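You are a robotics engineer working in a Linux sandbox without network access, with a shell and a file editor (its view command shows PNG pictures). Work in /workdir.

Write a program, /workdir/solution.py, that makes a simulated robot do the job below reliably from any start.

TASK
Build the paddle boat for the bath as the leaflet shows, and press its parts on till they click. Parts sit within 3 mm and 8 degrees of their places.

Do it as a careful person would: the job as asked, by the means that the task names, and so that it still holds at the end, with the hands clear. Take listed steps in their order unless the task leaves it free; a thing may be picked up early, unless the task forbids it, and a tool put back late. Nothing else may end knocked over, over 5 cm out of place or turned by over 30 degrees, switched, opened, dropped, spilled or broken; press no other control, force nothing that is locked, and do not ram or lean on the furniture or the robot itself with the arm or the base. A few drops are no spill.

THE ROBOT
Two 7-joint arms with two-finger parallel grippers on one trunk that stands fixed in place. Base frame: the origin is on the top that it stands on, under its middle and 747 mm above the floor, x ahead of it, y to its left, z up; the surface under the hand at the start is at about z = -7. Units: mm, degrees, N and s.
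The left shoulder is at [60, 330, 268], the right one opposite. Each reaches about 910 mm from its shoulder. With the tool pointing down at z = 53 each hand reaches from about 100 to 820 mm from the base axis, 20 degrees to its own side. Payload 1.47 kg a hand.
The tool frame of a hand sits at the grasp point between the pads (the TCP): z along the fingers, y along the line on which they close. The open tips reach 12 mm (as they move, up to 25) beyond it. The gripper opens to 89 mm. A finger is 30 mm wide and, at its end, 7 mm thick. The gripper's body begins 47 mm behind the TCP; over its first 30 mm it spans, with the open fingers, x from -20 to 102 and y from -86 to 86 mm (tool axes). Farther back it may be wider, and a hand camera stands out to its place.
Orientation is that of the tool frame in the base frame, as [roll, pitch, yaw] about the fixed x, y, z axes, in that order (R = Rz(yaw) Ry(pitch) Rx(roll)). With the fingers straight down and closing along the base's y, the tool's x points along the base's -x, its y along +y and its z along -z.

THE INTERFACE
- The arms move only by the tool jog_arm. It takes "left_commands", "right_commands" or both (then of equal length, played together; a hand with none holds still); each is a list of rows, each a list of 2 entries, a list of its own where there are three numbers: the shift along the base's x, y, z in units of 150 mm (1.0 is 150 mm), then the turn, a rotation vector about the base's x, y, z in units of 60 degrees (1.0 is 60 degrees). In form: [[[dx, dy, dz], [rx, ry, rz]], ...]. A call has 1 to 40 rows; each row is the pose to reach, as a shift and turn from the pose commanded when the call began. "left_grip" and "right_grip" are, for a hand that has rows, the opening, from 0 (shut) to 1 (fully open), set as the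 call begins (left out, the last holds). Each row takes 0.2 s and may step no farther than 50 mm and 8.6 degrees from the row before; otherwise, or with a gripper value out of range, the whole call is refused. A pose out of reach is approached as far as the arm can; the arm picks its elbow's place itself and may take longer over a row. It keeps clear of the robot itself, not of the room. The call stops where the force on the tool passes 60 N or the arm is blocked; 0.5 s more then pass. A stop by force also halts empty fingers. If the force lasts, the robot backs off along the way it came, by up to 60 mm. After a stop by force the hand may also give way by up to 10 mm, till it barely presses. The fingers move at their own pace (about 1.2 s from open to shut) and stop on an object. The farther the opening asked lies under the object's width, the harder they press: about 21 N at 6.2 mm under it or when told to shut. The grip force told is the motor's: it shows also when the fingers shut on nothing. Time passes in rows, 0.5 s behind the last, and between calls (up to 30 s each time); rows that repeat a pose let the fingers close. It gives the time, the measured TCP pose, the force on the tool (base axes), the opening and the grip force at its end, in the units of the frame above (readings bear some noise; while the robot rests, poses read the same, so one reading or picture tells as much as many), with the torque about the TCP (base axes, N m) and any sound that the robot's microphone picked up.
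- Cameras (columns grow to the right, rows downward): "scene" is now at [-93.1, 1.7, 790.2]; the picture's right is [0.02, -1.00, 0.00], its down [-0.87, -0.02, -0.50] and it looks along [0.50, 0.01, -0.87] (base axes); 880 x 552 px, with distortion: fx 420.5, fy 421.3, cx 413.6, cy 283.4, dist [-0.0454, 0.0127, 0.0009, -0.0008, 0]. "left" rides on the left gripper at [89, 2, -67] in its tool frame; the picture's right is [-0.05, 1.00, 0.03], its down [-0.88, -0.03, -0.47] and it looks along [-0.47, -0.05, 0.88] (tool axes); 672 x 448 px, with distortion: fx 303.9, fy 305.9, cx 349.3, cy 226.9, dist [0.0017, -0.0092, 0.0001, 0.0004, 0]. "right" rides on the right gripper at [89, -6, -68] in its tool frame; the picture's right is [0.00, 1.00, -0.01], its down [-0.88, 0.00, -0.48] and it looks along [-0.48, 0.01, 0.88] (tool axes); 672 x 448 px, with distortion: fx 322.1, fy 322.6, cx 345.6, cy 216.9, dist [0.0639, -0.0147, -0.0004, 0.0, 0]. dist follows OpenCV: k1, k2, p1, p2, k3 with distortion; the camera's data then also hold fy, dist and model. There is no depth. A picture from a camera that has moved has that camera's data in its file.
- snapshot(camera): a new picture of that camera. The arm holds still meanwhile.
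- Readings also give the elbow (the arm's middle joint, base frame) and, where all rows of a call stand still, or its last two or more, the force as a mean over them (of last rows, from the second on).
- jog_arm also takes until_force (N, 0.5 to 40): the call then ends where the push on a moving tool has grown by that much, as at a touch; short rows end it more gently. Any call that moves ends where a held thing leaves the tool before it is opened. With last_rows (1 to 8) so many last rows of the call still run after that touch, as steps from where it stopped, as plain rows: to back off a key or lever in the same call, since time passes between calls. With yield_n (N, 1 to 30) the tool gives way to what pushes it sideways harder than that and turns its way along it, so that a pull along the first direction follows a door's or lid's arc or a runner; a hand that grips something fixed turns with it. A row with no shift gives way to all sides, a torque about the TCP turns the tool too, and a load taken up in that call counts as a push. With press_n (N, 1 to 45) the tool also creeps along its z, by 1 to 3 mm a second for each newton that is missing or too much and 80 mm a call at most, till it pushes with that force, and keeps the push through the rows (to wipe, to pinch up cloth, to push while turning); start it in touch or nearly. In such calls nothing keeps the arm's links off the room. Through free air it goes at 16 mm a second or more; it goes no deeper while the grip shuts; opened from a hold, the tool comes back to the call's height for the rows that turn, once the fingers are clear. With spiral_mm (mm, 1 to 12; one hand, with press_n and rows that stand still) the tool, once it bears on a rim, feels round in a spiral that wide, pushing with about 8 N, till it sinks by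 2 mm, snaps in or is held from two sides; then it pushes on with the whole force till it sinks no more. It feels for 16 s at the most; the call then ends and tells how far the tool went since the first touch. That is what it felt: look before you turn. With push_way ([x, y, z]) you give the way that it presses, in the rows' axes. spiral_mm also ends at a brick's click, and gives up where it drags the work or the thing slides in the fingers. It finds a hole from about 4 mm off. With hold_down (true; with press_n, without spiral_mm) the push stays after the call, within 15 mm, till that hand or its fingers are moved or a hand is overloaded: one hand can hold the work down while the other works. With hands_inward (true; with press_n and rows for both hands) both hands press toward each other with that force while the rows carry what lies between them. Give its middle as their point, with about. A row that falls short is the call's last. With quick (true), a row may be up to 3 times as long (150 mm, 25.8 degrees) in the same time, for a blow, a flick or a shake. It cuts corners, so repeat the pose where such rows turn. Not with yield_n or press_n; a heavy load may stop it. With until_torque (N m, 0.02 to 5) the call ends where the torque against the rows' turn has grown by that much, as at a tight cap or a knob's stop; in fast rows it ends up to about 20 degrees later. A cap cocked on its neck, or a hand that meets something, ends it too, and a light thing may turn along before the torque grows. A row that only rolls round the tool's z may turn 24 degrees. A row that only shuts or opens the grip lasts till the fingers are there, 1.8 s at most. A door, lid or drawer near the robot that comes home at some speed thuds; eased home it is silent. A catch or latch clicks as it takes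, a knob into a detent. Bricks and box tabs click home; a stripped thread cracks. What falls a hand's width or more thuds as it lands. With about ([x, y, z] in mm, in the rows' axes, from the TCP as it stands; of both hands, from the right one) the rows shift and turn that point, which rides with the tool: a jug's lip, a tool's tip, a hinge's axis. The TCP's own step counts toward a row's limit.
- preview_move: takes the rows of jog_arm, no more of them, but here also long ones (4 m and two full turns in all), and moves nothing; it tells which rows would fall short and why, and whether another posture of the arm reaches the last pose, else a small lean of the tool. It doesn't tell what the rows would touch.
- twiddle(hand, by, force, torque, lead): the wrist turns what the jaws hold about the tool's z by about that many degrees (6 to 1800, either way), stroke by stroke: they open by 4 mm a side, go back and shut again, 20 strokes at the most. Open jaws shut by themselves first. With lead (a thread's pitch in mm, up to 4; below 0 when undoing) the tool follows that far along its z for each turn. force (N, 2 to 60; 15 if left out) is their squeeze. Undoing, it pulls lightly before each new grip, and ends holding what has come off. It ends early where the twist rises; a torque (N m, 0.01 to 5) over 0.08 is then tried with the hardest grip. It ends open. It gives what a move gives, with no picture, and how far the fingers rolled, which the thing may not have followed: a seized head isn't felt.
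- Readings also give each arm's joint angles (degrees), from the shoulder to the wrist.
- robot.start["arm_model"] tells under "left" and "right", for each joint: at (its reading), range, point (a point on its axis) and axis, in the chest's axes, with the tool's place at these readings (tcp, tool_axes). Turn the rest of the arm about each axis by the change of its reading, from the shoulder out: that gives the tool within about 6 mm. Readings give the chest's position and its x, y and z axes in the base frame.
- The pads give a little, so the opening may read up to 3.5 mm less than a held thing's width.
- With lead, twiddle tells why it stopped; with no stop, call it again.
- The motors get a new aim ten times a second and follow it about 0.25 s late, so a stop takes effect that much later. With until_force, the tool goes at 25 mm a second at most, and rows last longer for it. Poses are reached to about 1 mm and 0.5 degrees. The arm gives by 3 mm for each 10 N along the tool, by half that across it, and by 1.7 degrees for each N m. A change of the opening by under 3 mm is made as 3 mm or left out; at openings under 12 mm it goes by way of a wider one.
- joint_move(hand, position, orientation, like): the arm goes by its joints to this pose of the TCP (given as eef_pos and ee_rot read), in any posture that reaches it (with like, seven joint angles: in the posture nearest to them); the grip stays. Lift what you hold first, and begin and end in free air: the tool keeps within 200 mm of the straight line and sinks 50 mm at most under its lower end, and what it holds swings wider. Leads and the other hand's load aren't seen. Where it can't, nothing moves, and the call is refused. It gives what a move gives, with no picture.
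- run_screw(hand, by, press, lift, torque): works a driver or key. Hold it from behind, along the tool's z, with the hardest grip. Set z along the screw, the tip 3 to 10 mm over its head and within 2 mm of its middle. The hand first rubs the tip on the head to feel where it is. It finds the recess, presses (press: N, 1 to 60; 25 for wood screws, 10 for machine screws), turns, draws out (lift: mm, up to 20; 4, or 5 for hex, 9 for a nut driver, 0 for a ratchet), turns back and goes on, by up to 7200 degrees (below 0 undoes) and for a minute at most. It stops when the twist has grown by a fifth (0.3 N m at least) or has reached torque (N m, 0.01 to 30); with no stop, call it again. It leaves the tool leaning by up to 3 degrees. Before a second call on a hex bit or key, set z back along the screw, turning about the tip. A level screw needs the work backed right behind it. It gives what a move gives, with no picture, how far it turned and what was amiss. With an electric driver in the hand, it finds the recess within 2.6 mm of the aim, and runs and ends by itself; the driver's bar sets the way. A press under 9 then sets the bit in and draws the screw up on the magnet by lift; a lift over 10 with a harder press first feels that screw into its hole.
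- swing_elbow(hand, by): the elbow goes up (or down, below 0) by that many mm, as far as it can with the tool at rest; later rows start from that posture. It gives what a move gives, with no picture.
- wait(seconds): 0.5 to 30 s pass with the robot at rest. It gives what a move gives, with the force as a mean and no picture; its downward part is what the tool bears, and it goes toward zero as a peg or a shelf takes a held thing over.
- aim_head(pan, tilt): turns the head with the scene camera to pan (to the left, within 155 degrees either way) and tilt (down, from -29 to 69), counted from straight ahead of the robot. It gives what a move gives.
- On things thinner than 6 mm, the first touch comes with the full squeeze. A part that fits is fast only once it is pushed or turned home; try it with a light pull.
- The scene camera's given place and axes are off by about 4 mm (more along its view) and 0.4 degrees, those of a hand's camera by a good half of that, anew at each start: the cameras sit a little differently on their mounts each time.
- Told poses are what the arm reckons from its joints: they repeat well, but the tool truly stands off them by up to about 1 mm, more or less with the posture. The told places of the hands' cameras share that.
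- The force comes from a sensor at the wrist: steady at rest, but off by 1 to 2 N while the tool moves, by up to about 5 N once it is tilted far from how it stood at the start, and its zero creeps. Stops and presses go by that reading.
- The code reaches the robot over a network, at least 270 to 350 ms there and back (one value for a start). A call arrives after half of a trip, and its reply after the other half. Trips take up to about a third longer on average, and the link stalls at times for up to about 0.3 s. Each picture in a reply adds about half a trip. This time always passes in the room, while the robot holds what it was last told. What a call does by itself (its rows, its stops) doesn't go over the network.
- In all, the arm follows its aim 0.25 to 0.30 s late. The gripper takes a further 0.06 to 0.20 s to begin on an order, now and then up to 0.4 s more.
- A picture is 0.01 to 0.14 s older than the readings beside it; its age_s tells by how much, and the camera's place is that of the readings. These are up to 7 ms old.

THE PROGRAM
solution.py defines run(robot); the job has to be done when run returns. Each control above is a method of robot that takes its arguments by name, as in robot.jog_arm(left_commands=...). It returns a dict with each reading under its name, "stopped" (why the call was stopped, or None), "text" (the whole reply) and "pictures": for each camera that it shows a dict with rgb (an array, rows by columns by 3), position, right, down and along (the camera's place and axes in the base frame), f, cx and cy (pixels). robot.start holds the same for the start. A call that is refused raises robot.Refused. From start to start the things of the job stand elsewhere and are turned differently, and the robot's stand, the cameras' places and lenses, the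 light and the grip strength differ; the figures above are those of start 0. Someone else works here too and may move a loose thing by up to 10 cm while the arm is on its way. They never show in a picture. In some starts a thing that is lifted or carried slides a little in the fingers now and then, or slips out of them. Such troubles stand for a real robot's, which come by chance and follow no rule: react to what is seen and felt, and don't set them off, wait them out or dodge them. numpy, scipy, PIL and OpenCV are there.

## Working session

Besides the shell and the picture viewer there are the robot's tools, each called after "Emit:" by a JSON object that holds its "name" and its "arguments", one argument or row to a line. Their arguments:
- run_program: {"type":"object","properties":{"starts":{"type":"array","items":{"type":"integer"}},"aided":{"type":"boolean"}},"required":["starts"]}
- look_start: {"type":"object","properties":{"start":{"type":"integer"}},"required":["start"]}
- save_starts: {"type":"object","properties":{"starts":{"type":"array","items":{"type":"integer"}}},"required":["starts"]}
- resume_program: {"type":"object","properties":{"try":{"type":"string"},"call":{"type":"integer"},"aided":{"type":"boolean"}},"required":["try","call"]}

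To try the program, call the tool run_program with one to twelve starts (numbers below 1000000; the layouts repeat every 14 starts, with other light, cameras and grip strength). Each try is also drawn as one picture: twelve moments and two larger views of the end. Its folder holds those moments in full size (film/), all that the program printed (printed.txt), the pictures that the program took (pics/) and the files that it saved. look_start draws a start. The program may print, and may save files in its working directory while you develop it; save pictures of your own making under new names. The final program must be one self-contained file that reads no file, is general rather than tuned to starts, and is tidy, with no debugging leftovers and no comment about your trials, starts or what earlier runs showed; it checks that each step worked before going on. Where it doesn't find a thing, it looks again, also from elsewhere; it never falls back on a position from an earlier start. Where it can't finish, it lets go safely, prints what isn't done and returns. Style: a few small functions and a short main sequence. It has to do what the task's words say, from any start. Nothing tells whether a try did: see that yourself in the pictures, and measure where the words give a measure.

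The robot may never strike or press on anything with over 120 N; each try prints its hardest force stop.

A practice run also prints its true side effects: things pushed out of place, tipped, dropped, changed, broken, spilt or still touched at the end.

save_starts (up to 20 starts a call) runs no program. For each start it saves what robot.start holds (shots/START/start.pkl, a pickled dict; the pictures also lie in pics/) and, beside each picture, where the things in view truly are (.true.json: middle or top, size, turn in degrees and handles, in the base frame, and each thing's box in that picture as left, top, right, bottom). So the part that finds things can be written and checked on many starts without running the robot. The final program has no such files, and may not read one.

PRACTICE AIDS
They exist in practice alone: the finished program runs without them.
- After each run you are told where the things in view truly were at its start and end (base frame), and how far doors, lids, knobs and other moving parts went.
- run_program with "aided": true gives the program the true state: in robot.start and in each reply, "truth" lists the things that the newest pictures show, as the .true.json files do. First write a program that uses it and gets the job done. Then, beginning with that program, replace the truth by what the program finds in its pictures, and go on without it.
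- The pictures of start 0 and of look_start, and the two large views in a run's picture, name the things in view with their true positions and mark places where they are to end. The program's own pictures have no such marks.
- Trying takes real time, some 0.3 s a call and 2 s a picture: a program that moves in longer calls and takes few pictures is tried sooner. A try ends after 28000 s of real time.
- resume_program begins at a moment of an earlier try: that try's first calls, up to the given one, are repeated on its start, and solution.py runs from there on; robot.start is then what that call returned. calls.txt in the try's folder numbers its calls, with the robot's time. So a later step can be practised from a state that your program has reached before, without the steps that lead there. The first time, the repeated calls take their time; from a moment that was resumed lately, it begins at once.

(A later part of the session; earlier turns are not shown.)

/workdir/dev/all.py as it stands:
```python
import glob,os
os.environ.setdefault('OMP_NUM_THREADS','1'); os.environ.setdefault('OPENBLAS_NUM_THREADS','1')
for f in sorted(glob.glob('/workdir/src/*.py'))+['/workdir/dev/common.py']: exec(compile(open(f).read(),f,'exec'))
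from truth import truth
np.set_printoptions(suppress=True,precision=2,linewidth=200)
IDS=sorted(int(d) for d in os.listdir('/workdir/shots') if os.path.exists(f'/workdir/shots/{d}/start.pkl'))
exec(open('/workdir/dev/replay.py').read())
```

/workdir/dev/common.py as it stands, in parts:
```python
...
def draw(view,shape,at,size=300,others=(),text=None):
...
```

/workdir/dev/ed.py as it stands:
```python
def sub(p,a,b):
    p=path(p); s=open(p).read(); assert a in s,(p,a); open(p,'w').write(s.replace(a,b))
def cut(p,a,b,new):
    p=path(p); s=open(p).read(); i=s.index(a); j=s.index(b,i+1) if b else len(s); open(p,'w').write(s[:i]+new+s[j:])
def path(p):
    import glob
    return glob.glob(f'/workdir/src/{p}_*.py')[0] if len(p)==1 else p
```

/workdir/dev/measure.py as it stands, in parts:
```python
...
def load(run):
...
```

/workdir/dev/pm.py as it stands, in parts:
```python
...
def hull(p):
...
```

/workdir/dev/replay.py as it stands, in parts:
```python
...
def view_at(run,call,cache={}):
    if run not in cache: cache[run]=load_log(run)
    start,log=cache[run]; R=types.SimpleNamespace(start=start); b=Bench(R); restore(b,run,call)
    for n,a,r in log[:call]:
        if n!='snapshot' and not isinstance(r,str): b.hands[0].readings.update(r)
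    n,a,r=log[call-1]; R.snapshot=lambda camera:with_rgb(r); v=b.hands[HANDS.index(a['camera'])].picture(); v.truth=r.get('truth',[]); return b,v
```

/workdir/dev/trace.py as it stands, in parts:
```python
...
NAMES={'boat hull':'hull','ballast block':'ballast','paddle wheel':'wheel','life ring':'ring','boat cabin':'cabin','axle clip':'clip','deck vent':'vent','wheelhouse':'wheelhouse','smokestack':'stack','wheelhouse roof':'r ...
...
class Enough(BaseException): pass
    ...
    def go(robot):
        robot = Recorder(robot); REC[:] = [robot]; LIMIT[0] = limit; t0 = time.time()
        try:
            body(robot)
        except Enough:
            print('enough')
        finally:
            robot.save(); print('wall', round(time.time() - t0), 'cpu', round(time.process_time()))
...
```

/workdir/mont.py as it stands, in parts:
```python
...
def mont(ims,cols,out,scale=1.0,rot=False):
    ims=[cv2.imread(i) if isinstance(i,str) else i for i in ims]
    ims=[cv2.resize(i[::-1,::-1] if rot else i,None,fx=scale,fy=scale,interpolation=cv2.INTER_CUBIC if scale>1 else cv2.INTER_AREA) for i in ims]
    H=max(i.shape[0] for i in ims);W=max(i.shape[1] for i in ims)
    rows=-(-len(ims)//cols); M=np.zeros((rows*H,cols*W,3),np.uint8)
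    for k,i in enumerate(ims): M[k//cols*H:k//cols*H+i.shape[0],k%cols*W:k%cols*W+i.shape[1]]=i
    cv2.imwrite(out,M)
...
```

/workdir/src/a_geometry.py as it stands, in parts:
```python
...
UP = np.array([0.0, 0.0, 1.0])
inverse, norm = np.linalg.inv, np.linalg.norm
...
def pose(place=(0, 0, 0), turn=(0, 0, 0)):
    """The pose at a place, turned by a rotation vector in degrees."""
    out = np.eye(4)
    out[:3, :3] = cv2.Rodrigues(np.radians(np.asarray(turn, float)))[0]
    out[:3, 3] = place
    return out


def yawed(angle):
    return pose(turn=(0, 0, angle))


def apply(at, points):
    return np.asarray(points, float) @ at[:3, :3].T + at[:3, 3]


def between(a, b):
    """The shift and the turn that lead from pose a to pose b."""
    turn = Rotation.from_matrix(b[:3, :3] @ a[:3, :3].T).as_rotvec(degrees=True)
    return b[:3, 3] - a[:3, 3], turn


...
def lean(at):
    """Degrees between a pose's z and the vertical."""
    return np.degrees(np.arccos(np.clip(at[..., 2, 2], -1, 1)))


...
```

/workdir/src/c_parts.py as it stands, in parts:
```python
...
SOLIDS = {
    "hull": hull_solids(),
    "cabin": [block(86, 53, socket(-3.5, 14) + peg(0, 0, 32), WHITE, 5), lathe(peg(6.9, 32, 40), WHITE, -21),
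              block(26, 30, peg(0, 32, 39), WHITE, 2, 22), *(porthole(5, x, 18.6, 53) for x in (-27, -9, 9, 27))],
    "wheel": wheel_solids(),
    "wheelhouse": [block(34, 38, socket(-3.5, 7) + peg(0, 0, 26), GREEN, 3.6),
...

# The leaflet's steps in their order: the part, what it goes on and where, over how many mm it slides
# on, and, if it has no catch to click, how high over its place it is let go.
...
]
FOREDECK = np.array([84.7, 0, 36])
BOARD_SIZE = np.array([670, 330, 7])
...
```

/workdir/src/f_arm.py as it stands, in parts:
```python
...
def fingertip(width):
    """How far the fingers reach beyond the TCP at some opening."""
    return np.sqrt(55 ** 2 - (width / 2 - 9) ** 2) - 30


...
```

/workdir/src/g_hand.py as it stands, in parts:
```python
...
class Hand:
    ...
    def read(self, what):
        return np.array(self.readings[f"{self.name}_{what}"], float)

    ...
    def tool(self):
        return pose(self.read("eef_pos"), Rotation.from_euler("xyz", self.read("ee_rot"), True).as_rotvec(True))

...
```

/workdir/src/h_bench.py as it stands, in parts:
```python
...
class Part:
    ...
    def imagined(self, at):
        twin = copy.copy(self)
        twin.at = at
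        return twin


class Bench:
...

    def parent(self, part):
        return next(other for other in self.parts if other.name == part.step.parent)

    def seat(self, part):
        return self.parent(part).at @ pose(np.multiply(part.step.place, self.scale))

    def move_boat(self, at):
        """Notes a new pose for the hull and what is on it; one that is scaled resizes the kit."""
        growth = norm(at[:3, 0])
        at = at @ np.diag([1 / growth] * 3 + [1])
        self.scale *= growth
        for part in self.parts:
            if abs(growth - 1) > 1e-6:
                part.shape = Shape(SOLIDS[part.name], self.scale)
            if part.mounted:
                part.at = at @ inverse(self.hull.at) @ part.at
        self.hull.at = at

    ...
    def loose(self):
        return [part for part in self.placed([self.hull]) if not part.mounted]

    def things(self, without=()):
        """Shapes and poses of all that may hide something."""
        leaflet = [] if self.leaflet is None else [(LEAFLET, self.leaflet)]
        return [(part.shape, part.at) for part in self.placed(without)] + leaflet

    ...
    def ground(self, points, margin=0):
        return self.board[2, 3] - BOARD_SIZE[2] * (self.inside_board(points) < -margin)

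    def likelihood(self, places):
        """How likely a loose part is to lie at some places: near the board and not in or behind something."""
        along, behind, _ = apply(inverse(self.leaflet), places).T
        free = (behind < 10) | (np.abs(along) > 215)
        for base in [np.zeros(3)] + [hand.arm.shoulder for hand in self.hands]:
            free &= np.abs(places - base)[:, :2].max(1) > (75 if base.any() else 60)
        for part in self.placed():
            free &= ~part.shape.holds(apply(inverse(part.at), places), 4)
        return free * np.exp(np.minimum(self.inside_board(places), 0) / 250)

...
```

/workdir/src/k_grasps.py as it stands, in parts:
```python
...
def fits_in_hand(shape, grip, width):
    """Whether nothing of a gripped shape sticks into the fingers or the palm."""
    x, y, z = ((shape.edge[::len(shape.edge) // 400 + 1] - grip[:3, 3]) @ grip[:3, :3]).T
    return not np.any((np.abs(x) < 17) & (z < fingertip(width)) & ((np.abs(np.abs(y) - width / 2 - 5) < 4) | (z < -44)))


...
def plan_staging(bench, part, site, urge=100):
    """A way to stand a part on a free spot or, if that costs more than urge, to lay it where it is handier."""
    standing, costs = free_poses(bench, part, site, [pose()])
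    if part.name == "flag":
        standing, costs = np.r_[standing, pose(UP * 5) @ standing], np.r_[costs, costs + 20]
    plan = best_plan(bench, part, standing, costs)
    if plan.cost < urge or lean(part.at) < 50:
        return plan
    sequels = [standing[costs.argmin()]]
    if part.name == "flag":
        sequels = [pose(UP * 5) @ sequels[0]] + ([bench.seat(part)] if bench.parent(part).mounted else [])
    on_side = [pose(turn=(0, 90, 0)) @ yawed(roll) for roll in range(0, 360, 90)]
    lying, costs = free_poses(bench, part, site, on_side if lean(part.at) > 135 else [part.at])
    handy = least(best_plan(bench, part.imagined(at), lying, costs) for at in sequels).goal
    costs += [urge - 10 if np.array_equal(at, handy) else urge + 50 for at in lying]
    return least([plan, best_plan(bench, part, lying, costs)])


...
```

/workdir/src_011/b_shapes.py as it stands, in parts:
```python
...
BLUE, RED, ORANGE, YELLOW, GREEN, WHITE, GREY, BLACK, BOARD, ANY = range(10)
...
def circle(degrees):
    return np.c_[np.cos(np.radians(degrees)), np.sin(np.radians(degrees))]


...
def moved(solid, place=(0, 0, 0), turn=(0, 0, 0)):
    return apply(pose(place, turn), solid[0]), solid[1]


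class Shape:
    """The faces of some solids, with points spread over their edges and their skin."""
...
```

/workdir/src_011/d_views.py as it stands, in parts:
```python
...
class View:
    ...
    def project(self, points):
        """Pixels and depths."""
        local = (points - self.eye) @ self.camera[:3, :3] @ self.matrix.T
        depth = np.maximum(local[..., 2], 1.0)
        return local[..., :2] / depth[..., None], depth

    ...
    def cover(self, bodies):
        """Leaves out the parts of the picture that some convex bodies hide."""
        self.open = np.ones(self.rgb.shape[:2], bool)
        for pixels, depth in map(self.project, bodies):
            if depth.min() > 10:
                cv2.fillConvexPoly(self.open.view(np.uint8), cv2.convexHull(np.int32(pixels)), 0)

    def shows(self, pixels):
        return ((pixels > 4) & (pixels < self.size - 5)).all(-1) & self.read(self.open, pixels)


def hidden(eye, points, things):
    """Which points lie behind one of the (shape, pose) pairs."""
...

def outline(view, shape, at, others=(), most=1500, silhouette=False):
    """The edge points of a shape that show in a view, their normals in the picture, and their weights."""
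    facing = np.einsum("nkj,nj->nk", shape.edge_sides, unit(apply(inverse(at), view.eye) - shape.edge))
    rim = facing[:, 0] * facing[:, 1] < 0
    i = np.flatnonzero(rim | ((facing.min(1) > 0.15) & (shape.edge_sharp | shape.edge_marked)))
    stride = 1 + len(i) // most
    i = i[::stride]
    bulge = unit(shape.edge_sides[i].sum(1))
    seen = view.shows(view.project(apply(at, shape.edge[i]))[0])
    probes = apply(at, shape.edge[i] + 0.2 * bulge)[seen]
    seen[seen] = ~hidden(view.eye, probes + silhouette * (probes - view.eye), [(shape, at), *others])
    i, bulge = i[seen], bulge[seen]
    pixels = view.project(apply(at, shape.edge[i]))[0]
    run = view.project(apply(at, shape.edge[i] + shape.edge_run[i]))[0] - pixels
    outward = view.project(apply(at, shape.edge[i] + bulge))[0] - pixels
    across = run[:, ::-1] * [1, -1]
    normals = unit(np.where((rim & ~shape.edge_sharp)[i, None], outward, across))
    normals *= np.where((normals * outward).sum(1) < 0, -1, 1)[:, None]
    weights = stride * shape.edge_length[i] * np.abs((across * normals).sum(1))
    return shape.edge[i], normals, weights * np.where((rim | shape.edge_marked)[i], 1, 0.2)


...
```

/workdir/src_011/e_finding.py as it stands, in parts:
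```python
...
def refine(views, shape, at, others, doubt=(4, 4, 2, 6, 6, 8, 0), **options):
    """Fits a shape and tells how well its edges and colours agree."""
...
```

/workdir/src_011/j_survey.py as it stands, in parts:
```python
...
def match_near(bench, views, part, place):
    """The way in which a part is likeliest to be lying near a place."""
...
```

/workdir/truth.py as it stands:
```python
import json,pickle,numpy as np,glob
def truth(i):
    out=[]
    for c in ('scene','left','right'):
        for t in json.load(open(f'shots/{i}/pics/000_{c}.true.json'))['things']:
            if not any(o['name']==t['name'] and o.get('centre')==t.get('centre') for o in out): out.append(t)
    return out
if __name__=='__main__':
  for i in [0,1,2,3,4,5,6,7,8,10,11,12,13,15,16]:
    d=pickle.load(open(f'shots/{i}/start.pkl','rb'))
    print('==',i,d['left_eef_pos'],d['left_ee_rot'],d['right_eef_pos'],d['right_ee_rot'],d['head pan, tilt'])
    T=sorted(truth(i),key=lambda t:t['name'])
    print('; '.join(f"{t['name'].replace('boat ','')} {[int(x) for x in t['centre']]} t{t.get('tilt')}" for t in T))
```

```bash
cd /workdir && cat > dev/t30.py <<'E'
exec(open('/workdir/dev/all.py').read())
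def true_pose(b,v,part):
    ts=[t for t in v.truth if NAMES.get(t['name'])==part.name and 'centre' in t]
    if not ts: return None
    return ts
ims=[]
for run,call in (('014_start1',440),('014_start1',554),('014_start4',463),('014_start4',706)):
    b,v=view_at(run,call)
    t=[t for t in v.truth if t['name']=='boat hull'][0]; print(t, b.scale)
    at=pose(t['centre'])@yawed(t['yaw'])@pose(-b.hull.shape.middle); print(between(at,b.hull.at))
    im=cv2.resize(v.rgb[...,::-1],None,fx=1.4,fy=1.4,interpolation=cv2.INTER_CUBIC)
    b.move_boat(at)
    for p in [b.hull]+[p for p in b.parts if p.mounted]:
        pts,n,w=outline(v,p.shape,p.at,b.things([p]))
        for q in v.project(apply(p.at,pts))[0]: cv2.circle(im,tuple(np.int32(np.rint((q+0.5)*1.4-0.5))),0,(255,0,255),-1)
    ims.append(im)
cv2.imwrite('v/a.png',np.vstack([np.hstack(ims[:2]),np.hstack(ims[2:])]))
E
python3 dev/t30.py
```

```text
{'name': 'boat hull', 'centre': [329.0, 111.0, 31.0], 'size': [268.0, 85.0, 49.0], 'yaw': -104.0, 'tilt': 0, 'foot_top_z': [6.0, 55.0]} 1.0624493292958022
(array([-1.32, -0.91, -0.04]), array([ 0.04, -0.04,  0.06]))
{'name': 'boat hull', 'centre': [324.0, 116.0, 31.0], 'size': [268.0, 85.0, 49.0], 'yaw': -106.0, 'tilt': 0, 'foot_top_z': [6.0, 55.0]} 1.0624493292958024
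(array([ 4.65, -3.84,  0.11]), array([-0.02, -0.26,  0.81]))
{'name': 'boat hull', 'centre': [457.0, 61.0, 23.0], 'size': [262.0, 83.0, 48.0], 'yaw': 90.0, 'tilt': 0, 'foot_top_z': [-1.0, 47.0]} 1.0385052049784493
(array([-0.39, -0.03,  0.16]), array([ 0.13, -0.02,  0.39]))
{'name': 'boat hull', 'centre': [461.0, 62.0, 23.0], 'size': [262.0, 83.0, 48.0], 'yaw': 88.0, 'tilt': 0, 'foot_top_z': [-1.0, 47.0]} 1.0385052049784493
(array([-0.14, -0.39,  0.25]), array([-0.09, -0.18,  0.29]))
```

View /workdir/v/a.png

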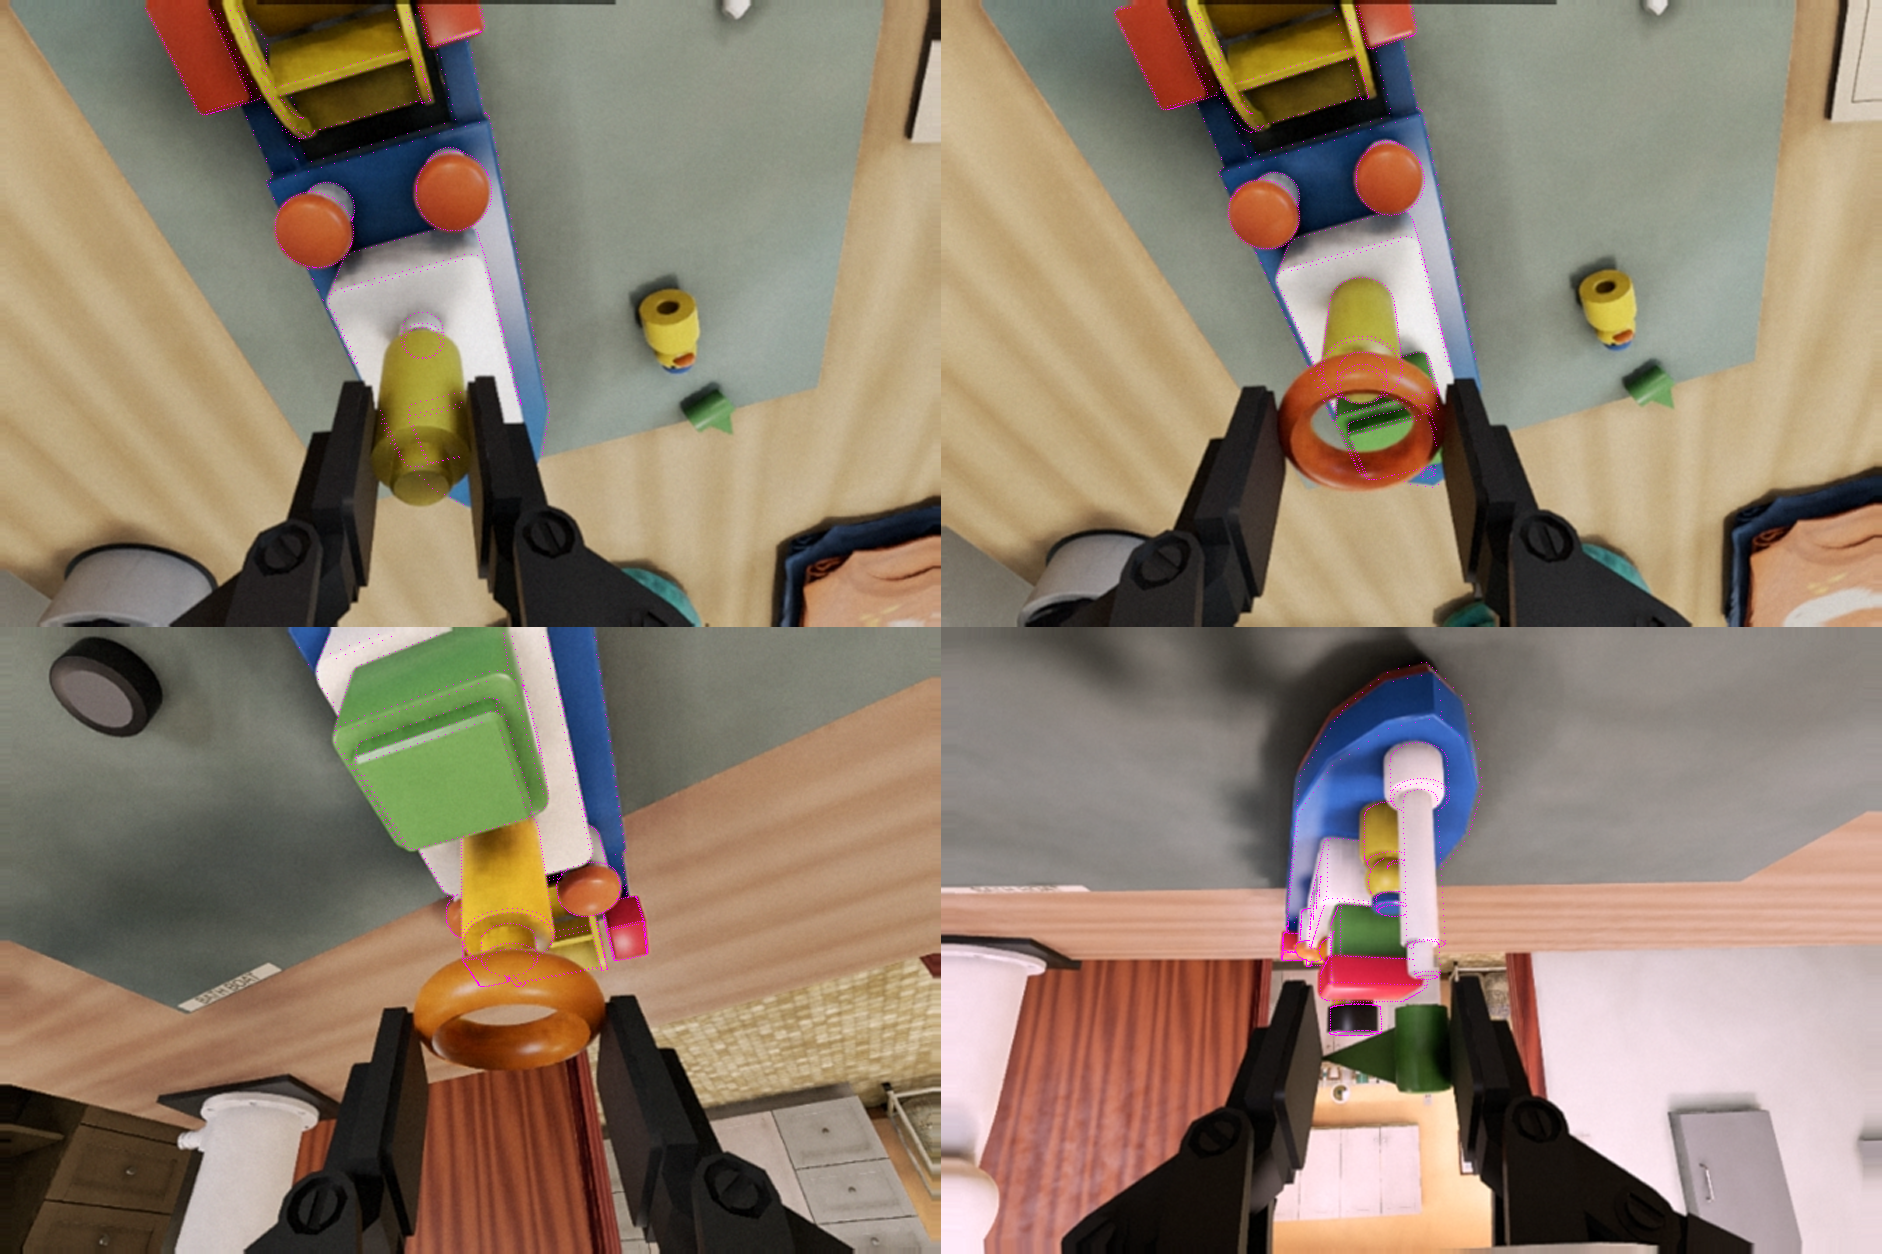

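```bash
cd /workdir && python3 - <<'E'
import pickle,numpy as np
for run in ('014_start1','014_start4'):
    s,l=pickle.load(open(f'runs/{run}/log.pkl','rb'))
    takes=[x.split() for x in open(f'runs/{run}/trace.txt') if ' TAKE ' in x]
    for t in takes:
        if t[2] in('hull','ballast','cabin','wheel'):
            k=int(t[0]); h=t[3]
            print(run,t[2],[ (n[:3],r[h+'_wrist_force'][2],round(r[h+'_gripper_width'])) for n,a,r in l[k:k+9] if n!='snapshot'])
E
sed -n '/^27[0-9] /p;/^28[0-9] /p;/^29[0-3] /p' runs/014_start1/trace.txt | grep jog | cut -c1-160
```

```text
014_start1 hull [('joi', 0.2, 89), ('joi', 0.2, 89), ('joi', 0.3, 89), ('jog', 0.3, 44), ('jog', 0.6, 44), ('jog', 1.4, 28), ('jog', -0.6, 28), ('joi', -0.9, 28)]
014_start1 ballast [('joi', 0.3, 89), ('jog', 0.1, 68), ('jog', 0.3, 68), ('jog', 0.5, 52), ('jog', -1.0, 52), ('joi', -0.7, 52), ('joi', -0.8, 52)]
014_start1 cabin [('joi', 0.8, 89), ('jog', 0.9, 72), ('jog', 0.9, 72), ('jog', 1.0, 56), ('jog', -0.1, 56), ('joi', 0.4, 56), ('jog', 0.8, 56)]
014_start1 cabin [('joi', 1.0, 89), ('jog', 0.7, 72), ('jog', 1.0, 72), ('jog', 1.4, 56), ('jog', 0.0, 56), ('joi', 0.4, 56), ('jog', 0.4, 56)]
014_start1 wheel [('joi', 0.0, 89), ('joi', -0.1, 89), ('joi', 0.3, 89), ('joi', 0.3, 89), ('joi', 0.1, 89), ('jog', -0.3, 63), ('jog', 0.2, 63), ('jog', 0.1, 47)]
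014_start4 hull [('joi', -0.5, 89), ('jog', -0.2, 44), ('jog', 0.1, 44), ('jog', 0.1, 28), ('jog', -2.7, 28), ('joi', -2.7, 28), ('jog', -1.7, 28)]
014_start4 ballast [('joi', -0.1, 88), ('jog', -0.1, 41), ('jog', -0.4, 41), ('jog', -0.3, 26), ('jog', -1.4, 26), ('joi', -1.2, 26), ('jog', -1.1, 26)]
014_start4 cabin [('joi', -0.4, 89), ('jog', -0.3, 71), ('jog', -0.1, 71), ('jog', 1.1, 55), ('jog', -1.3, 55), ('joi', -0.9, 55), ('jog', -1.0, 55)]
014_start4 wheel [('joi', -0.5, 89), ('jog', -0.4, 62), ('jog', -0.1, 62), ('jog', 0.0, 46), ('jog', -1.3, 46), ('joi', -0.6, 46), ('joi', -0.1, 46)]
274      jog r [-0. -0. -7.] [0 0 0] -> [303.7  20.1  68.3] F [-0.4 -0.4 -0.1] 0.0  stopped in row 5 (right hand): the force
275      jog r [ 0.  0. -2.] [0. 0. 0.] -> [303.9  20.4  68.3] F [-1.3 -1.6  4.4] 0.0  
276      jog r [-0.9 -1.2 -3.2] [-0.3  0.1 -0. ] -> [304.   20.5  68.3] F [-1.7 -0.9  8.9] 0.0  
277      jog r [-1.8 -2.2 -5.1] [-0.3 -0.1 -0. ] -> [303.9  20.5  68.2] F [-0.7 -1.5 17. ] 0.0  
281      jog l [ 1.2 -0.1 -8.8] [ 0.1 -0.1 -0.1] -> [401.4 212.   87.7] F [0.2 0.8 0.8] 28.9  stopped in row 6 (left hand): the force 
284      jog l [-0.6  0.3 -8.9] [ 0.1 -0.2 -0.1] -> [402.9 212.4  88.4] F [0.1 0.6 0.5] 28.9  stopped in row 6 (left hand): the force 
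287      jog l [-0.1  0.8 -8.7] [-0.2  0.3  0.4] -> [400.3 212.4  84.6] F [-0.3  0.5  3. ] 28.9  
288      jog l [ 0.  0. -2.] [0. 0. 0.] -> [400.6 212.2  84.3] F [-1.2  0.8  5.9] 28.9  
289      jog l [-1.1  0.6 -3.2] [0. 0. 0.] -> [400.6 212.6  83.2] F [-1.7 -0.9  9.3] 28.9 snap 
```

```bash
cd /workdir && cp -r src src_014 && python3 - <<'E'
exec(open('dev/ed.py').read())
cut('c',"# The leaflet's steps in their order","FOREDECK",'''# The leaflet's steps in their order: the part, its place on the hull, over how many mm it slides on,
# and, if it has no catch to click, how high over its place it is let go.
Step = namedtuple("Step", "name place travel drop", defaults=[0])
STEPS = [
    Step("ballast", (0, 0, 18), 23, 4),
    Step("cabin", (0, 0, 36), 13),
    Step("wheel", (-112.6, 0, 6.2), 16, 1),
    Step("clip", (-112.6, 33.6, 40), 6),
    Step("clip", (-112.6, -33.6, 40), 6),
    Step("vent", (-61.4, 22.1, 36), 8),
    Step("vent", (-61.4, -22.1, 36), 8),
    Step("stack", (-21, 0, 68), 8),
    Step("wheelhouse", (22, 0, 68), 7),
    Step("ring", (-21, 0, 68), 47, 3),
    Step("crown", (-21, 0, 108), 7),
    Step("roof", (22, 0, 94), 6),
    Step("duck", (66.1, 0, 36), 8),
    Step("mast", (103.3, 0, 36), 8),
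    Step("flag", (103.3, 0, 105.3), 11),
]
''')
cut('h',"    def parent(self, part):","    def move_boat",'''    def seat(self, part):
        return self.hull.at @ pose(np.multiply(part.step.place, self.scale))

    def joined(self):
        return [part for part in self.parts if part.mounted and not part.step.drop]

    def boat(self):
        """The hull with all that has clicked onto it, as one part."""
        boat = self.hull.imagined(self.hull.at)
        fitted = [moved(solid, part.step.place) for part in self.joined() for solid in SOLIDS[part.name]]
        boat.shape = Shape(SOLIDS["hull"] + fitted, self.scale)
        return boat

''')
sub('h',"    def likelihood(self",'''    def grounded(self, shape, at):
        """A pose raised or lowered onto the board or the table, if the shape nearly rests on one."""
        lowest, middle = apply(at, shape.corners)[:, 2].min(), apply(at, shape.middle)
        rise = min((self.ground(middle, margin) - lowest for margin in (-10, 10)), key=abs)
        return pose(UP * rise * (rise > -4)) @ at

    def likelihood(self''')
sub('k',"([bench.seat(part)] if bench.parent(part).mounted else [])","([bench.seat(part)] if bench.loose() == [part] else [])")
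sub('k',"    return not np.any((np.abs(x) < 17) & (z < fingertip(width)) & ((np.abs(np.abs(y) - width / 2 - 5) < 4) | (z < -44)))","""    in_finger = (np.abs(np.abs(y) - width / 2 - 5) < 4) & (z < fingertip(width) + 2.5)
    return not np.any((np.abs(x) < 18.5) & (in_finger | (z < -44)))""")
sub('d',"most=1500","most=4000")
E
cat > dev/t31.py <<'E'
exec(open('/workdir/dev/all.py').read())
# aim benchmark: boat fit in the aim views
def aims(run):
    L=[l.split() for l in open(f'runs/{run}/trace.txt')]; out=[]; name=None
    for i,l in enumerate(L):
        if l[1]=='TAKE': name=l[2]
        if l[1]=='follow_held' and L[i+1][1]=='fit_hull': out.append((int(l[0]),name))
    return out
if __name__=='__main__':
  for run in sys.argv[1:]:
    for call,name in aims(run):
        b,v=view_at(run,call); part=next(p for p in b.parts[1:] if not p.mounted)
        t=[t for t in v.truth if t['name']=='boat hull']
        if not t: print(call,name,'no truth'); continue
        t=t[0]; true=pose(t['centre'])@yawed(t['yaw'])@pose(-b.hull.shape.middle)
        h=min([t for t in v.truth if NAMES.get(t['name'])==name and 'centre' in t],key=lambda t:norm(t['centre']-v.tool[:3,3]))
        held=pose(h['centre'])@yawed(h['yaw'])@pose(-part.shape.middle); part.at=None
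        v.cover([*v.robot,apply(held,part.shape.corners)])
        start=pose([*b.hull.at[:2,3],true[2,3]])@yawed(np.degrees(np.arctan2(b.hull.at[1,0],b.hull.at[0,0]))); b.move_boat(start)
        f=np.array(part.step.place)*b.scale; s=''
        for shape,wo in ((b.hull.shape,[b.hull]),(b.boat().shape,[b.hull]+b.joined())):
            t0=time.time(); m=refine([v],shape,start,b.things(wo),(4,4,0,0,0,3,0),spans=(12,8,5,3,2,2),focus=f)
            s+=f' | {m.share:.2f} {(apply(m.at,f)-apply(true,f))[:2].round(1)} {between(true,m.at)[1][2]:.1f} {time.time()-t0:.1f}s'
        print(call,name,(apply(start,f)-apply(true,f))[:2].round(1),s,flush=True)
E
(python3 dev/t31.py 014_start1 > v/o1.txt 2>&1 &  python3 dev/t31.py 014_start4 > v/o2.txt 2>&1; wait); cat v/o1.txt v/o2.txt
```

```text
124 hull [-46.5 216.9]  | 0.00 [-46.5 216.9] -47.7 0.0s | 0.00 [-46.5 216.9] -47.7 0.0s
149 ballast [-0.4  0. ]  | 0.62 [-1.1  0.6] 0.3 0.1s | 0.62 [-1.1  0.6] 0.3 0.1s
151 ballast [-0.4  0. ]  | 0.60 [-1.1  0.6] 0.3 0.1s | 0.60 [-1.1  0.6] 0.3 0.1s
169 cabin [-0.7  0.7]  | 0.68 [-0.6 -0. ] -0.3 0.1s | 0.68 [-0.6 -0. ] -0.3 0.1s
171 cabin [-0.7  0.7]  | 0.66 [-0.6 -0.3] -0.2 0.1s | 0.66 [-0.6 -0.3] -0.2 0.1s
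206 cabin [0.4 0.8]  | 0.67 [0.6 0.4] -0.1 0.1s | 0.67 [0.6 0.4] -0.1 0.1s
208 cabin [0.4 0.8]  | 0.66 [0.5 0.3] -0.1 0.1s | 0.66 [0.5 0.3] -0.1 0.1s
247 wheel [ 4.7 -2.8]  | 0.63 [ 0.2 -0.4] 0.2 0.1s | 0.64 [ 0.2 -0.3] 0.1 0.1s
249 wheel [ 4.7 -2.8]  | 0.59 [-0.1 -0.6] 0.3 0.1s | 0.58 [-0.1 -0.5] 0.2 0.1s
269 clip [-0.  -0.3]  | 0.60 [-0.3 -0.4] 0.3 0.1s | 0.61 [-0.3 -0.3] -0.1 0.1s
279 clip [-0.  -0.3]  | 0.64 [0.2 0.2] -0.2 0.1s | 0.63 [0.2 0.2] -0.2 0.1s
310 clip [ 0.3 -0.5]  | 0.64 [ 0.2 -0.3] 0.0 0.1s | 0.64 [ 0.1 -0.2] 0.0 0.1s
320 clip [-0.7 -0.5]  | 0.53 [-1.1  0.2] 0.1 0.1s | 0.59 [-1.3  0.1] 0.1 0.1s
344 vent [-1.   0.4]  | 0.64 [0.5 0. ] 0.0 0.1s | 0.66 [0.4 0.1] 0.1 0.1s
346 vent [-1.   0.4]  | 0.48 [-0.1 -0. ] -0.1 0.1s | 0.52 [-0.2 -0.2] -0.0 0.1s
393 vent [-3. -1.]  | 0.50 [0.5 0.5] -0.9 0.1s | 0.66 [-0.4  0.4] 0.1 0.1s
395 vent [-3. -1.]  | 0.60 [-0.4  0.1] -0.1 0.1s | 0.61 [-0.5 -0.1] 0.0 0.1s
438 stack [-1.3 -0.9]  | 0.73 [-0.8 -1.8] -0.3 0.1s | 0.63 [-0.5  0.4] -0.4 0.2s
440 stack [-1.3 -0.9]  | 0.69 [-1.2 -2.5] -0.3 0.1s | 0.67 [-0.6  0.1] -0.2 0.1s
499 stack [0.9 0.2]  | 0.77 [0.7 0. ] -0.4 0.1s | 0.65 [0.5 0.1] -0.5 0.2s
501 stack [0.9 0.2]  | 0.70 [ 0.5 -0.5] -0.4 0.1s | 0.67 [ 0.4 -0.5] -0.4 0.2s
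526 wheelhouse [ 1.7 -2.5]  | 0.80 [-0.4  0.1] -0.2 0.1s | 0.64 [-0.4  0.2] -0.2 0.1s
528 wheelhouse [ 1.7 -2.5]  | 0.77 [-0.6  0.2] -0.2 0.1s | 0.66 [-0.6  0.2] -0.2 0.1s
552 ring [ 4.3 -3.8]  | 0.65 [-0.7 -2. ] 0.2 0.1s | 0.73 [-0.4  0.2] 0.1 0.2s
554 ring [ 4.3 -3.8]  | 0.61 [-0.5 -2.1] 0.2 0.1s | 0.71 [-0.1  0.2] 0.1 0.2s
576 crown [-0.4 -1.1]  | 0.66 [-0.4  0.6] 0.2 0.1s | 0.64 [-0.4  0.6] 0.1 0.2s
578 crown [-0.4 -1.1]  | 0.68 [-0.4  0.6] 0.1 0.1s | 0.65 [-0.4  0.6] 0.1 0.2s
600 roof [-0.1 -0.4]  | 0.80 [-0.1  0. ] 0.1 0.1s | 0.72 [-0.   0.3] 0.2 0.1s
602 roof [-0.1 -0.4]  | 0.75 [-0.2  0.1] 0.1 0.1s | 0.67 [-0.1  0.3] 0.1 0.1s
663 duck [ 2.2 -0.3]  | 0.71 [0.  1.1] -0.2 0.1s | 0.70 [0.  1.1] -0.2 0.1s
665 duck [ 2.2 -0.3]  | 0.68 [0.1 1.1] -0.1 0.1s | 0.63 [0.1 1.1] -0.1 0.1s
706 mast [1.1 0.1]  | 0.69 [-0.6  0.8] -0.4 0.1s | 0.68 [-0.6  0.8] -0.3 0.1s
708 mast [1.1 0.1]  | 0.75 [-0.5  0.8] -0.4 0.1s | 0.74 [-0.4  0.8] -0.4 0.1s
760 flag [-1.3 -3.3]  | 0.47 [-3.1 -2.4] -0.9 0.1s | 0.50 [0.3 0.8] 0.1 0.1s
92 hull [ 13.7 -15.5]  | 0.04 [ 14.2 -15.8] -73.9 0.1s | 0.04 [ 14.2 -15.8] -73.9 0.1s
114 ballast [0.7 0.6]  | 0.73 [ 0.8 -0. ] -0.1 0.1s | 0.73 [ 0.8 -0. ] -0.1 0.1s
116 ballast [0.7 0.6]  | 0.69 [0.6 0.5] -0.1 0.1s | 0.69 [0.6 0.5] -0.1 0.1s
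134 cabin [ 0.5 -0.3]  | 0.73 [0.4 0.2] -0.3 0.1s | 0.73 [0.4 0.2] -0.3 0.1s
136 cabin [ 0.5 -0.3]  | 0.68 [ 0.5 -0.2] -0.3 0.1s | 0.68 [ 0.5 -0.2] -0.3 0.1s
161 wheel [-0.  -0.2]  | 0.65 [0.8 0.2] 0.3 0.1s | 0.64 [0.8 0.2] 0.3 0.1s
163 wheel [-0.  -0.2]  | 0.74 [0.4 0.3] 0.2 0.1s | 0.68 [0.5 0.3] 0.3 0.1s
205 clip [0.4 0.2]  | 0.70 [0.6 0.5] 0.2 0.1s | 0.68 [0.6 0.6] 0.1 0.1s
215 clip [0.4 0.2]  | 0.69 [0.8 0.5] -0.2 0.1s | 0.65 [0.8 0.6] -0.1 0.1s
264 clip [-2.2 -1.1]  | 0.67 [-1.   0.9] -0.5 0.1s | 0.66 [-1.  1.] -0.4 0.1s
274 clip [-0.1 -0.5]  | 0.67 [1.6 0.6] 0.7 0.1s | 0.62 [1.5 0.6] 0.6 0.1s
322 vent [-0.1  1.5]  | 0.63 [0.1 0.3] -0.4 0.1s | 0.66 [0.1 0.1] -0.4 0.1s
324 vent [-0.1  1.5]  | 0.78 [0.4 0.2] -0.3 0.1s | 0.66 [ 0.4 -0. ] -0.3 0.1s
357 vent [1.5 0.4]  | 0.64 [ 0.2 -0.4] 0.4 0.1s | 0.65 [0.2 0.2] 0.4 0.1s
359 vent [1.5 0.4]  | 0.54 [ 0.  -0.3] 0.3 0.1s | 0.60 [ 0.1 -0.2] 0.2 0.1s
409 stack [-0.2  0.6]  | 0.82 [0.3 0.7] 0.4 0.1s | 0.66 [0.3 0.3] 0.3 0.2s
411 stack [-0.2  0.6]  | 0.81 [0.5 0.2] 0.1 0.1s | 0.64 [0.7 0.3] 0.2 0.1s
434 wheelhouse [ 0.8 -0.8]  | 0.84 [0.7 0.2] -0.6 0.1s | 0.64 [ 0.8 -0.3] -0.7 0.2s
436 wheelhouse [ 0.8 -0.8]  | 0.82 [ 0.8 -0.1] -0.6 0.1s | 0.59 [ 0.9 -0.6] -0.6 0.1s
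461 ring [-0.2 -0. ]  | 0.72 [0.2 0.7] 0.3 0.1s | 0.65 [ 0.1 -0.5] 0.5 0.2s
463 ring [-0.2 -0. ]  | 0.79 [0.1 1.4] 0.3 0.1s | 0.60 [ 0.  -0.2] 0.3 0.2s
488 crown [0.1 2.2]  | 0.72 [-0.1  0.7] 0.9 0.1s | 0.64 [0.  0.4] 0.6 0.3s
490 crown [0.1 2.2]  | 0.70 [0.2 0.2] 0.6 0.1s | 0.62 [0.4 0.1] 0.3 0.3s
511 roof [-0.9 -0.1]  | 0.83 [-0.1  0.8] -0.1 0.1s | 0.72 [0.  0.2] -0.3 0.2s
513 roof [-0.9 -0.1]  | 0.79 [-0.   0.8] -0.2 0.1s | 0.58 [ 0.1 -0.1] -0.3 0.2s
576 duck [1.1 1.7]  | 0.72 [-0.1 -0.2] -0.1 0.1s | 0.72 [-0.  -0.3] -0.1 0.1s
578 duck [1.1 1.7]  | 0.70 [ 0.2 -0. ] -0.0 0.1s | 0.66 [ 0.2 -0. ] -0.1 0.1s
678 mast [-0.4  0.1]  | 0.78 [-0.9 -0.1] 0.3 0.1s | 0.68 [-0.9 -0.1] 0.3 0.1s
680 mast [-0.4  0.1]  | 0.76 [-0.8 -0.2] 0.2 0.1s | 0.69 [-0.7 -0.2] 0.1 0.1s
704 flag [-0.7 -0.4]  | 0.78 [-2.1 -0.2] 0.1 0.1s | 0.70 [-2.1  0.4] 0.3 0.2s
706 flag [-0.7 -0.4]  | 0.65 [-2.2 -0.2] 0.2 0.1s | 0.69 [-2.2  0.2] 0.3 0.2s
```

```bash
cd /workdir && cat > dev/t32.py <<'E'
exec(open('/workdir/dev/all.py').read())
def beak_scores(views, shape, at, others):
    beak = shape.skin[shape.skin_colours == ORANGE]
    def shown(there):
        points = apply(there, beak); s=0
        for view in views:
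            px=view.project(points)[0]
            s+=((view.read(view.colours[ORANGE], px) / 255 - 0.4) * view.shows(px) * ~hidden(view.eye, points, [(shape, there), *others])).mean()
        return s
    return np.array([shown(at @ yawed(roll)) for roll in range(0, 360, 5)]), len(beak)
ims=[]
for run,calls in (('014_start4',(527,529)),('014_start4',(544,546)),('014_start4',(562,564)),('014_start1',(635,637)),('014_start1',(652,654))):
    bv=[view_at(run,c) for c in calls]; b=bv[0][0]; V=[x[1] for x in bv]; t=[t for t in V[0].truth if 'duck' in t['name']][0]
    p=next(p for p in b.parts if p.name=='duck'); p.at=None
    m=match_near(b,V,p,np.array(t['centre'])); sc,n=beak_scores(V,p.shape,m.at,b.things([p])); at=m.at@yawed(5*sc.argmax())
    m2=refine(V,p.shape,at,b.things([p]))
    y=lambda a:np.degrees(np.arctan2(a[1,0],a[0,0])).round(1)
    print(run,calls,t['yaw'],t['tilt'],f'{m.share:.2f}',y(m.at),'scan',y(at),f'{sc.max():.2f}',n,'ref',y(m2.at),f'{m2.share:.2f}',lean(m2.at).round(1), np.roll(sc,6-sc.argmax())[:13])
    for v in V: ims.append(draw(v,p.shape,m2.at,300))
    for v in V:
        w=copy.copy(v); w.rgb=np.dstack([v.colours[ORANGE]]*3); ims.append(draw(w,p.shape,m2.at,300))
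mont(ims,4,'v/a.png')
E
grep -n "snapshot" runs/014_start1/calls.txt | awk -F: '$1>630 && $1<660{printf $1" "}'; python3 dev/t32.py
```

```text
635 637 639 646 652 654 656 Traceback (most recent call last):
  File "/workdir/dev/t32.py", line 13, in <module>
    bv=[view_at(run,c) for c in calls]; b=bv[0][0]; V=[x[1] for x in bv]; t=[t for t in V[0].truth if 'duck' in t['name']][0]
        ~~~~~~~^^^^^^^
  File "<string>", line 50, in view_at
KeyError: 'camera'
```

View /workdir/v/a.png

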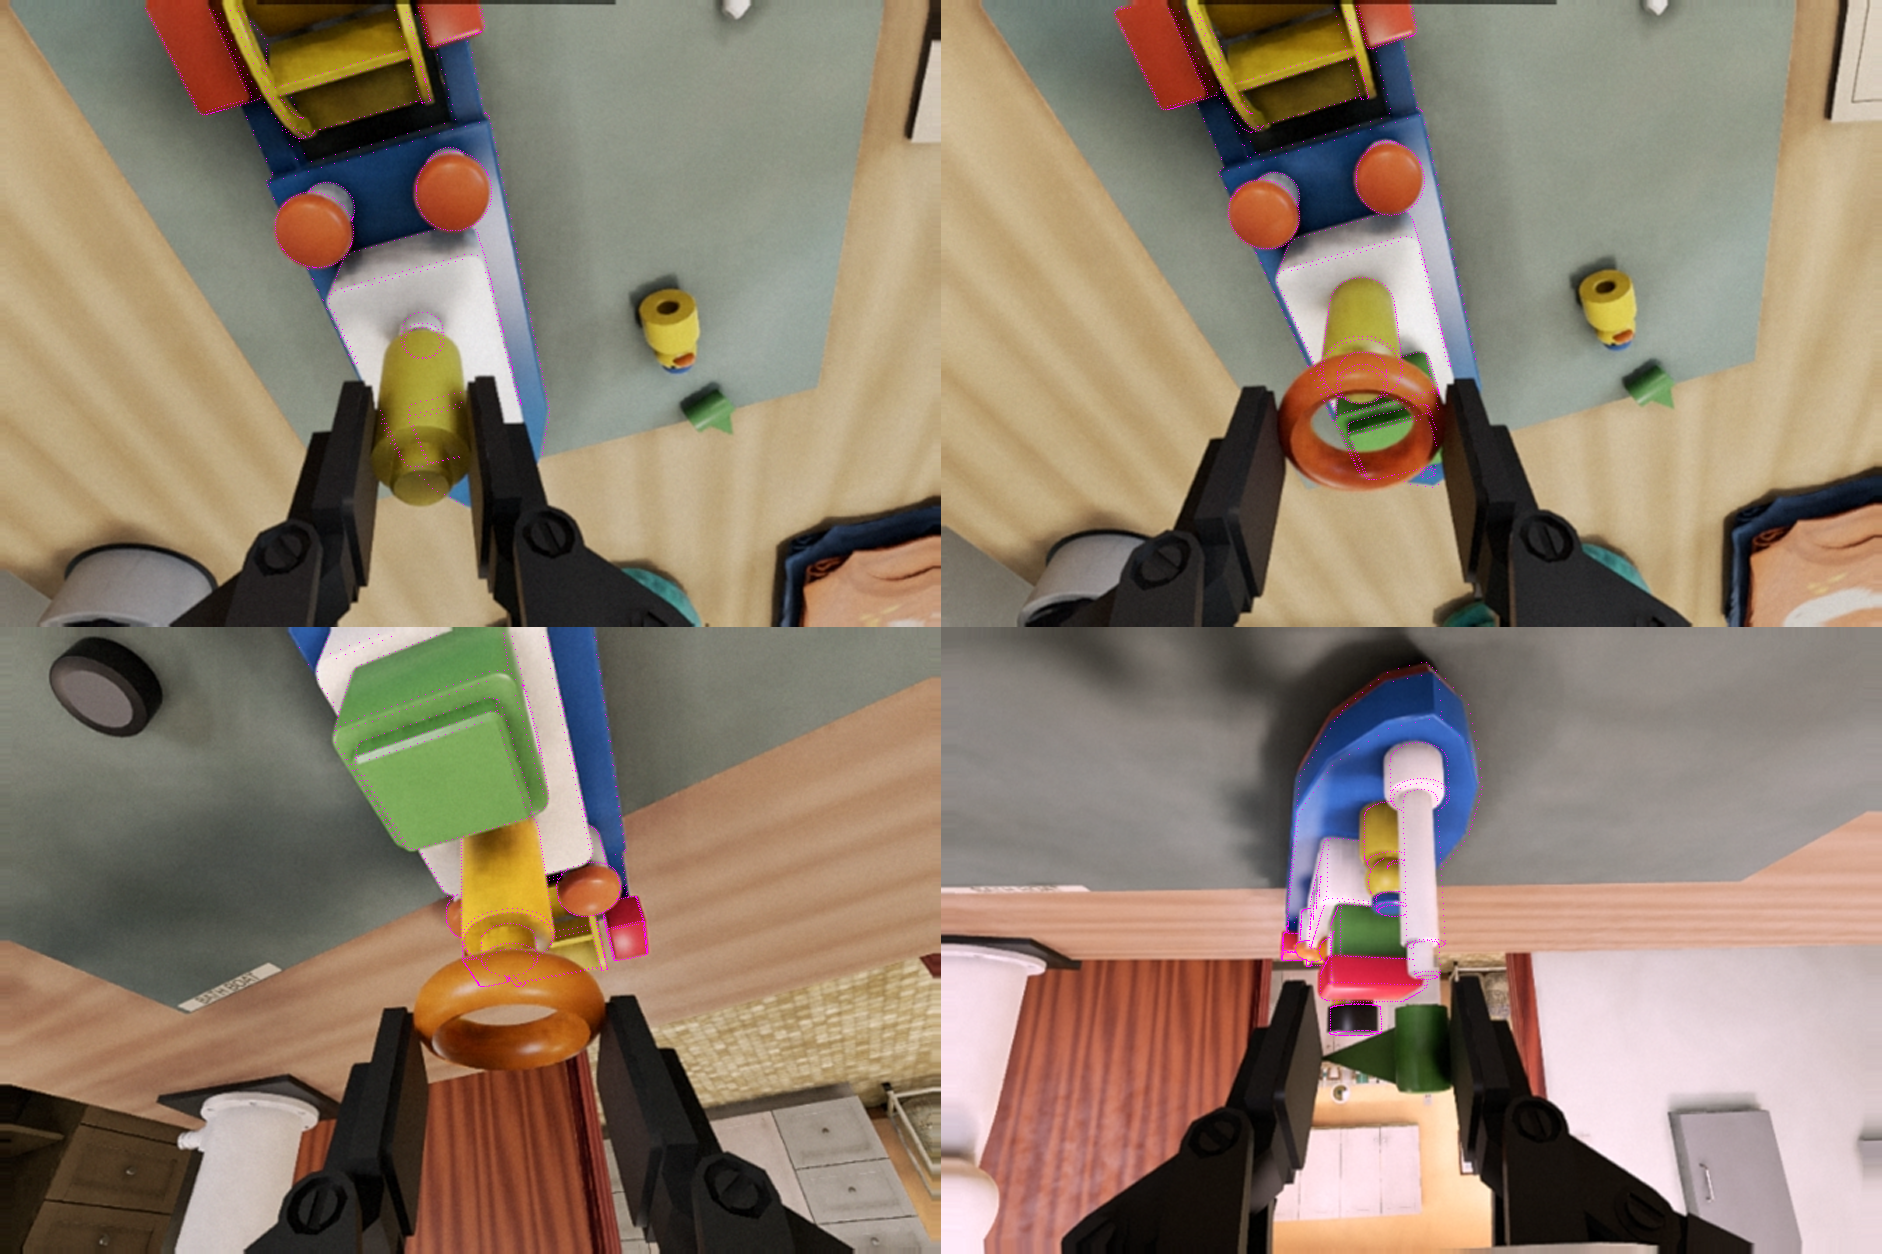

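```bash
cd /workdir && cat >> dev/replay.py <<'E'
def snaps_before(run,call,n):
    return [int(l.split()[0]) for l in open(f'/workdir/runs/{run}/calls.txt') if 'snapshot' in l and int(l.split()[0])<=call][-n:]
E
sed -i 's/bv=\[view_at(run,c) for c in calls\]/bv=[view_at(run,c) for c in snaps_before(run,calls[1],2)]/; s/m2.at,300/m2.at,220/g' dev/t32.py && python3 dev/t32.py
```

```text
014_start4 (527, 529) -7.0 98 0.65 155.8 scan 155.8 0.00 13 ref 144.5 0.65 94.3 [-0.06 -0.03 -0.03  0.    0.    0.    0.    0.    0.    0.    0.    0.   -0.03]
014_start4 (544, 546) 52.0 100 0.61 12.8 scan 12.8 0.28 13 ref 12.3 0.62 98.3 [-0.1  -0.04  0.1   0.15  0.2   0.27  0.28  0.09  0.01 -0.05 -0.07 -0.15 -0.33]
014_start4 (562, 564) -74.0 0 0.66 -74.4 scan -74.4 0.38 13 ref -74.2 0.66 1.0 [0.01 0.07 0.18 0.24 0.23 0.31 0.38 0.38 0.38 0.28 0.21 0.17 0.03]
014_start1 (635, 637) -94.0 98 0.81 52.2 scan -98.5 0.29 14 ref -97.7 0.81 98.5 [-0.    0.04  0.04  0.05  0.15  0.21  0.29  0.1   0.13  0.12 -0.    0.04  0.04]
014_start1 (652, 654) 79.0 0 0.62 80.8 scan 80.8 0.13 14 ref 81.1 0.62 0.4 [-0.01 -0.01  0.06  0.06  0.07  0.13  0.13  0.13  0.06  0.03  0.03 -0.   -0.05]
```

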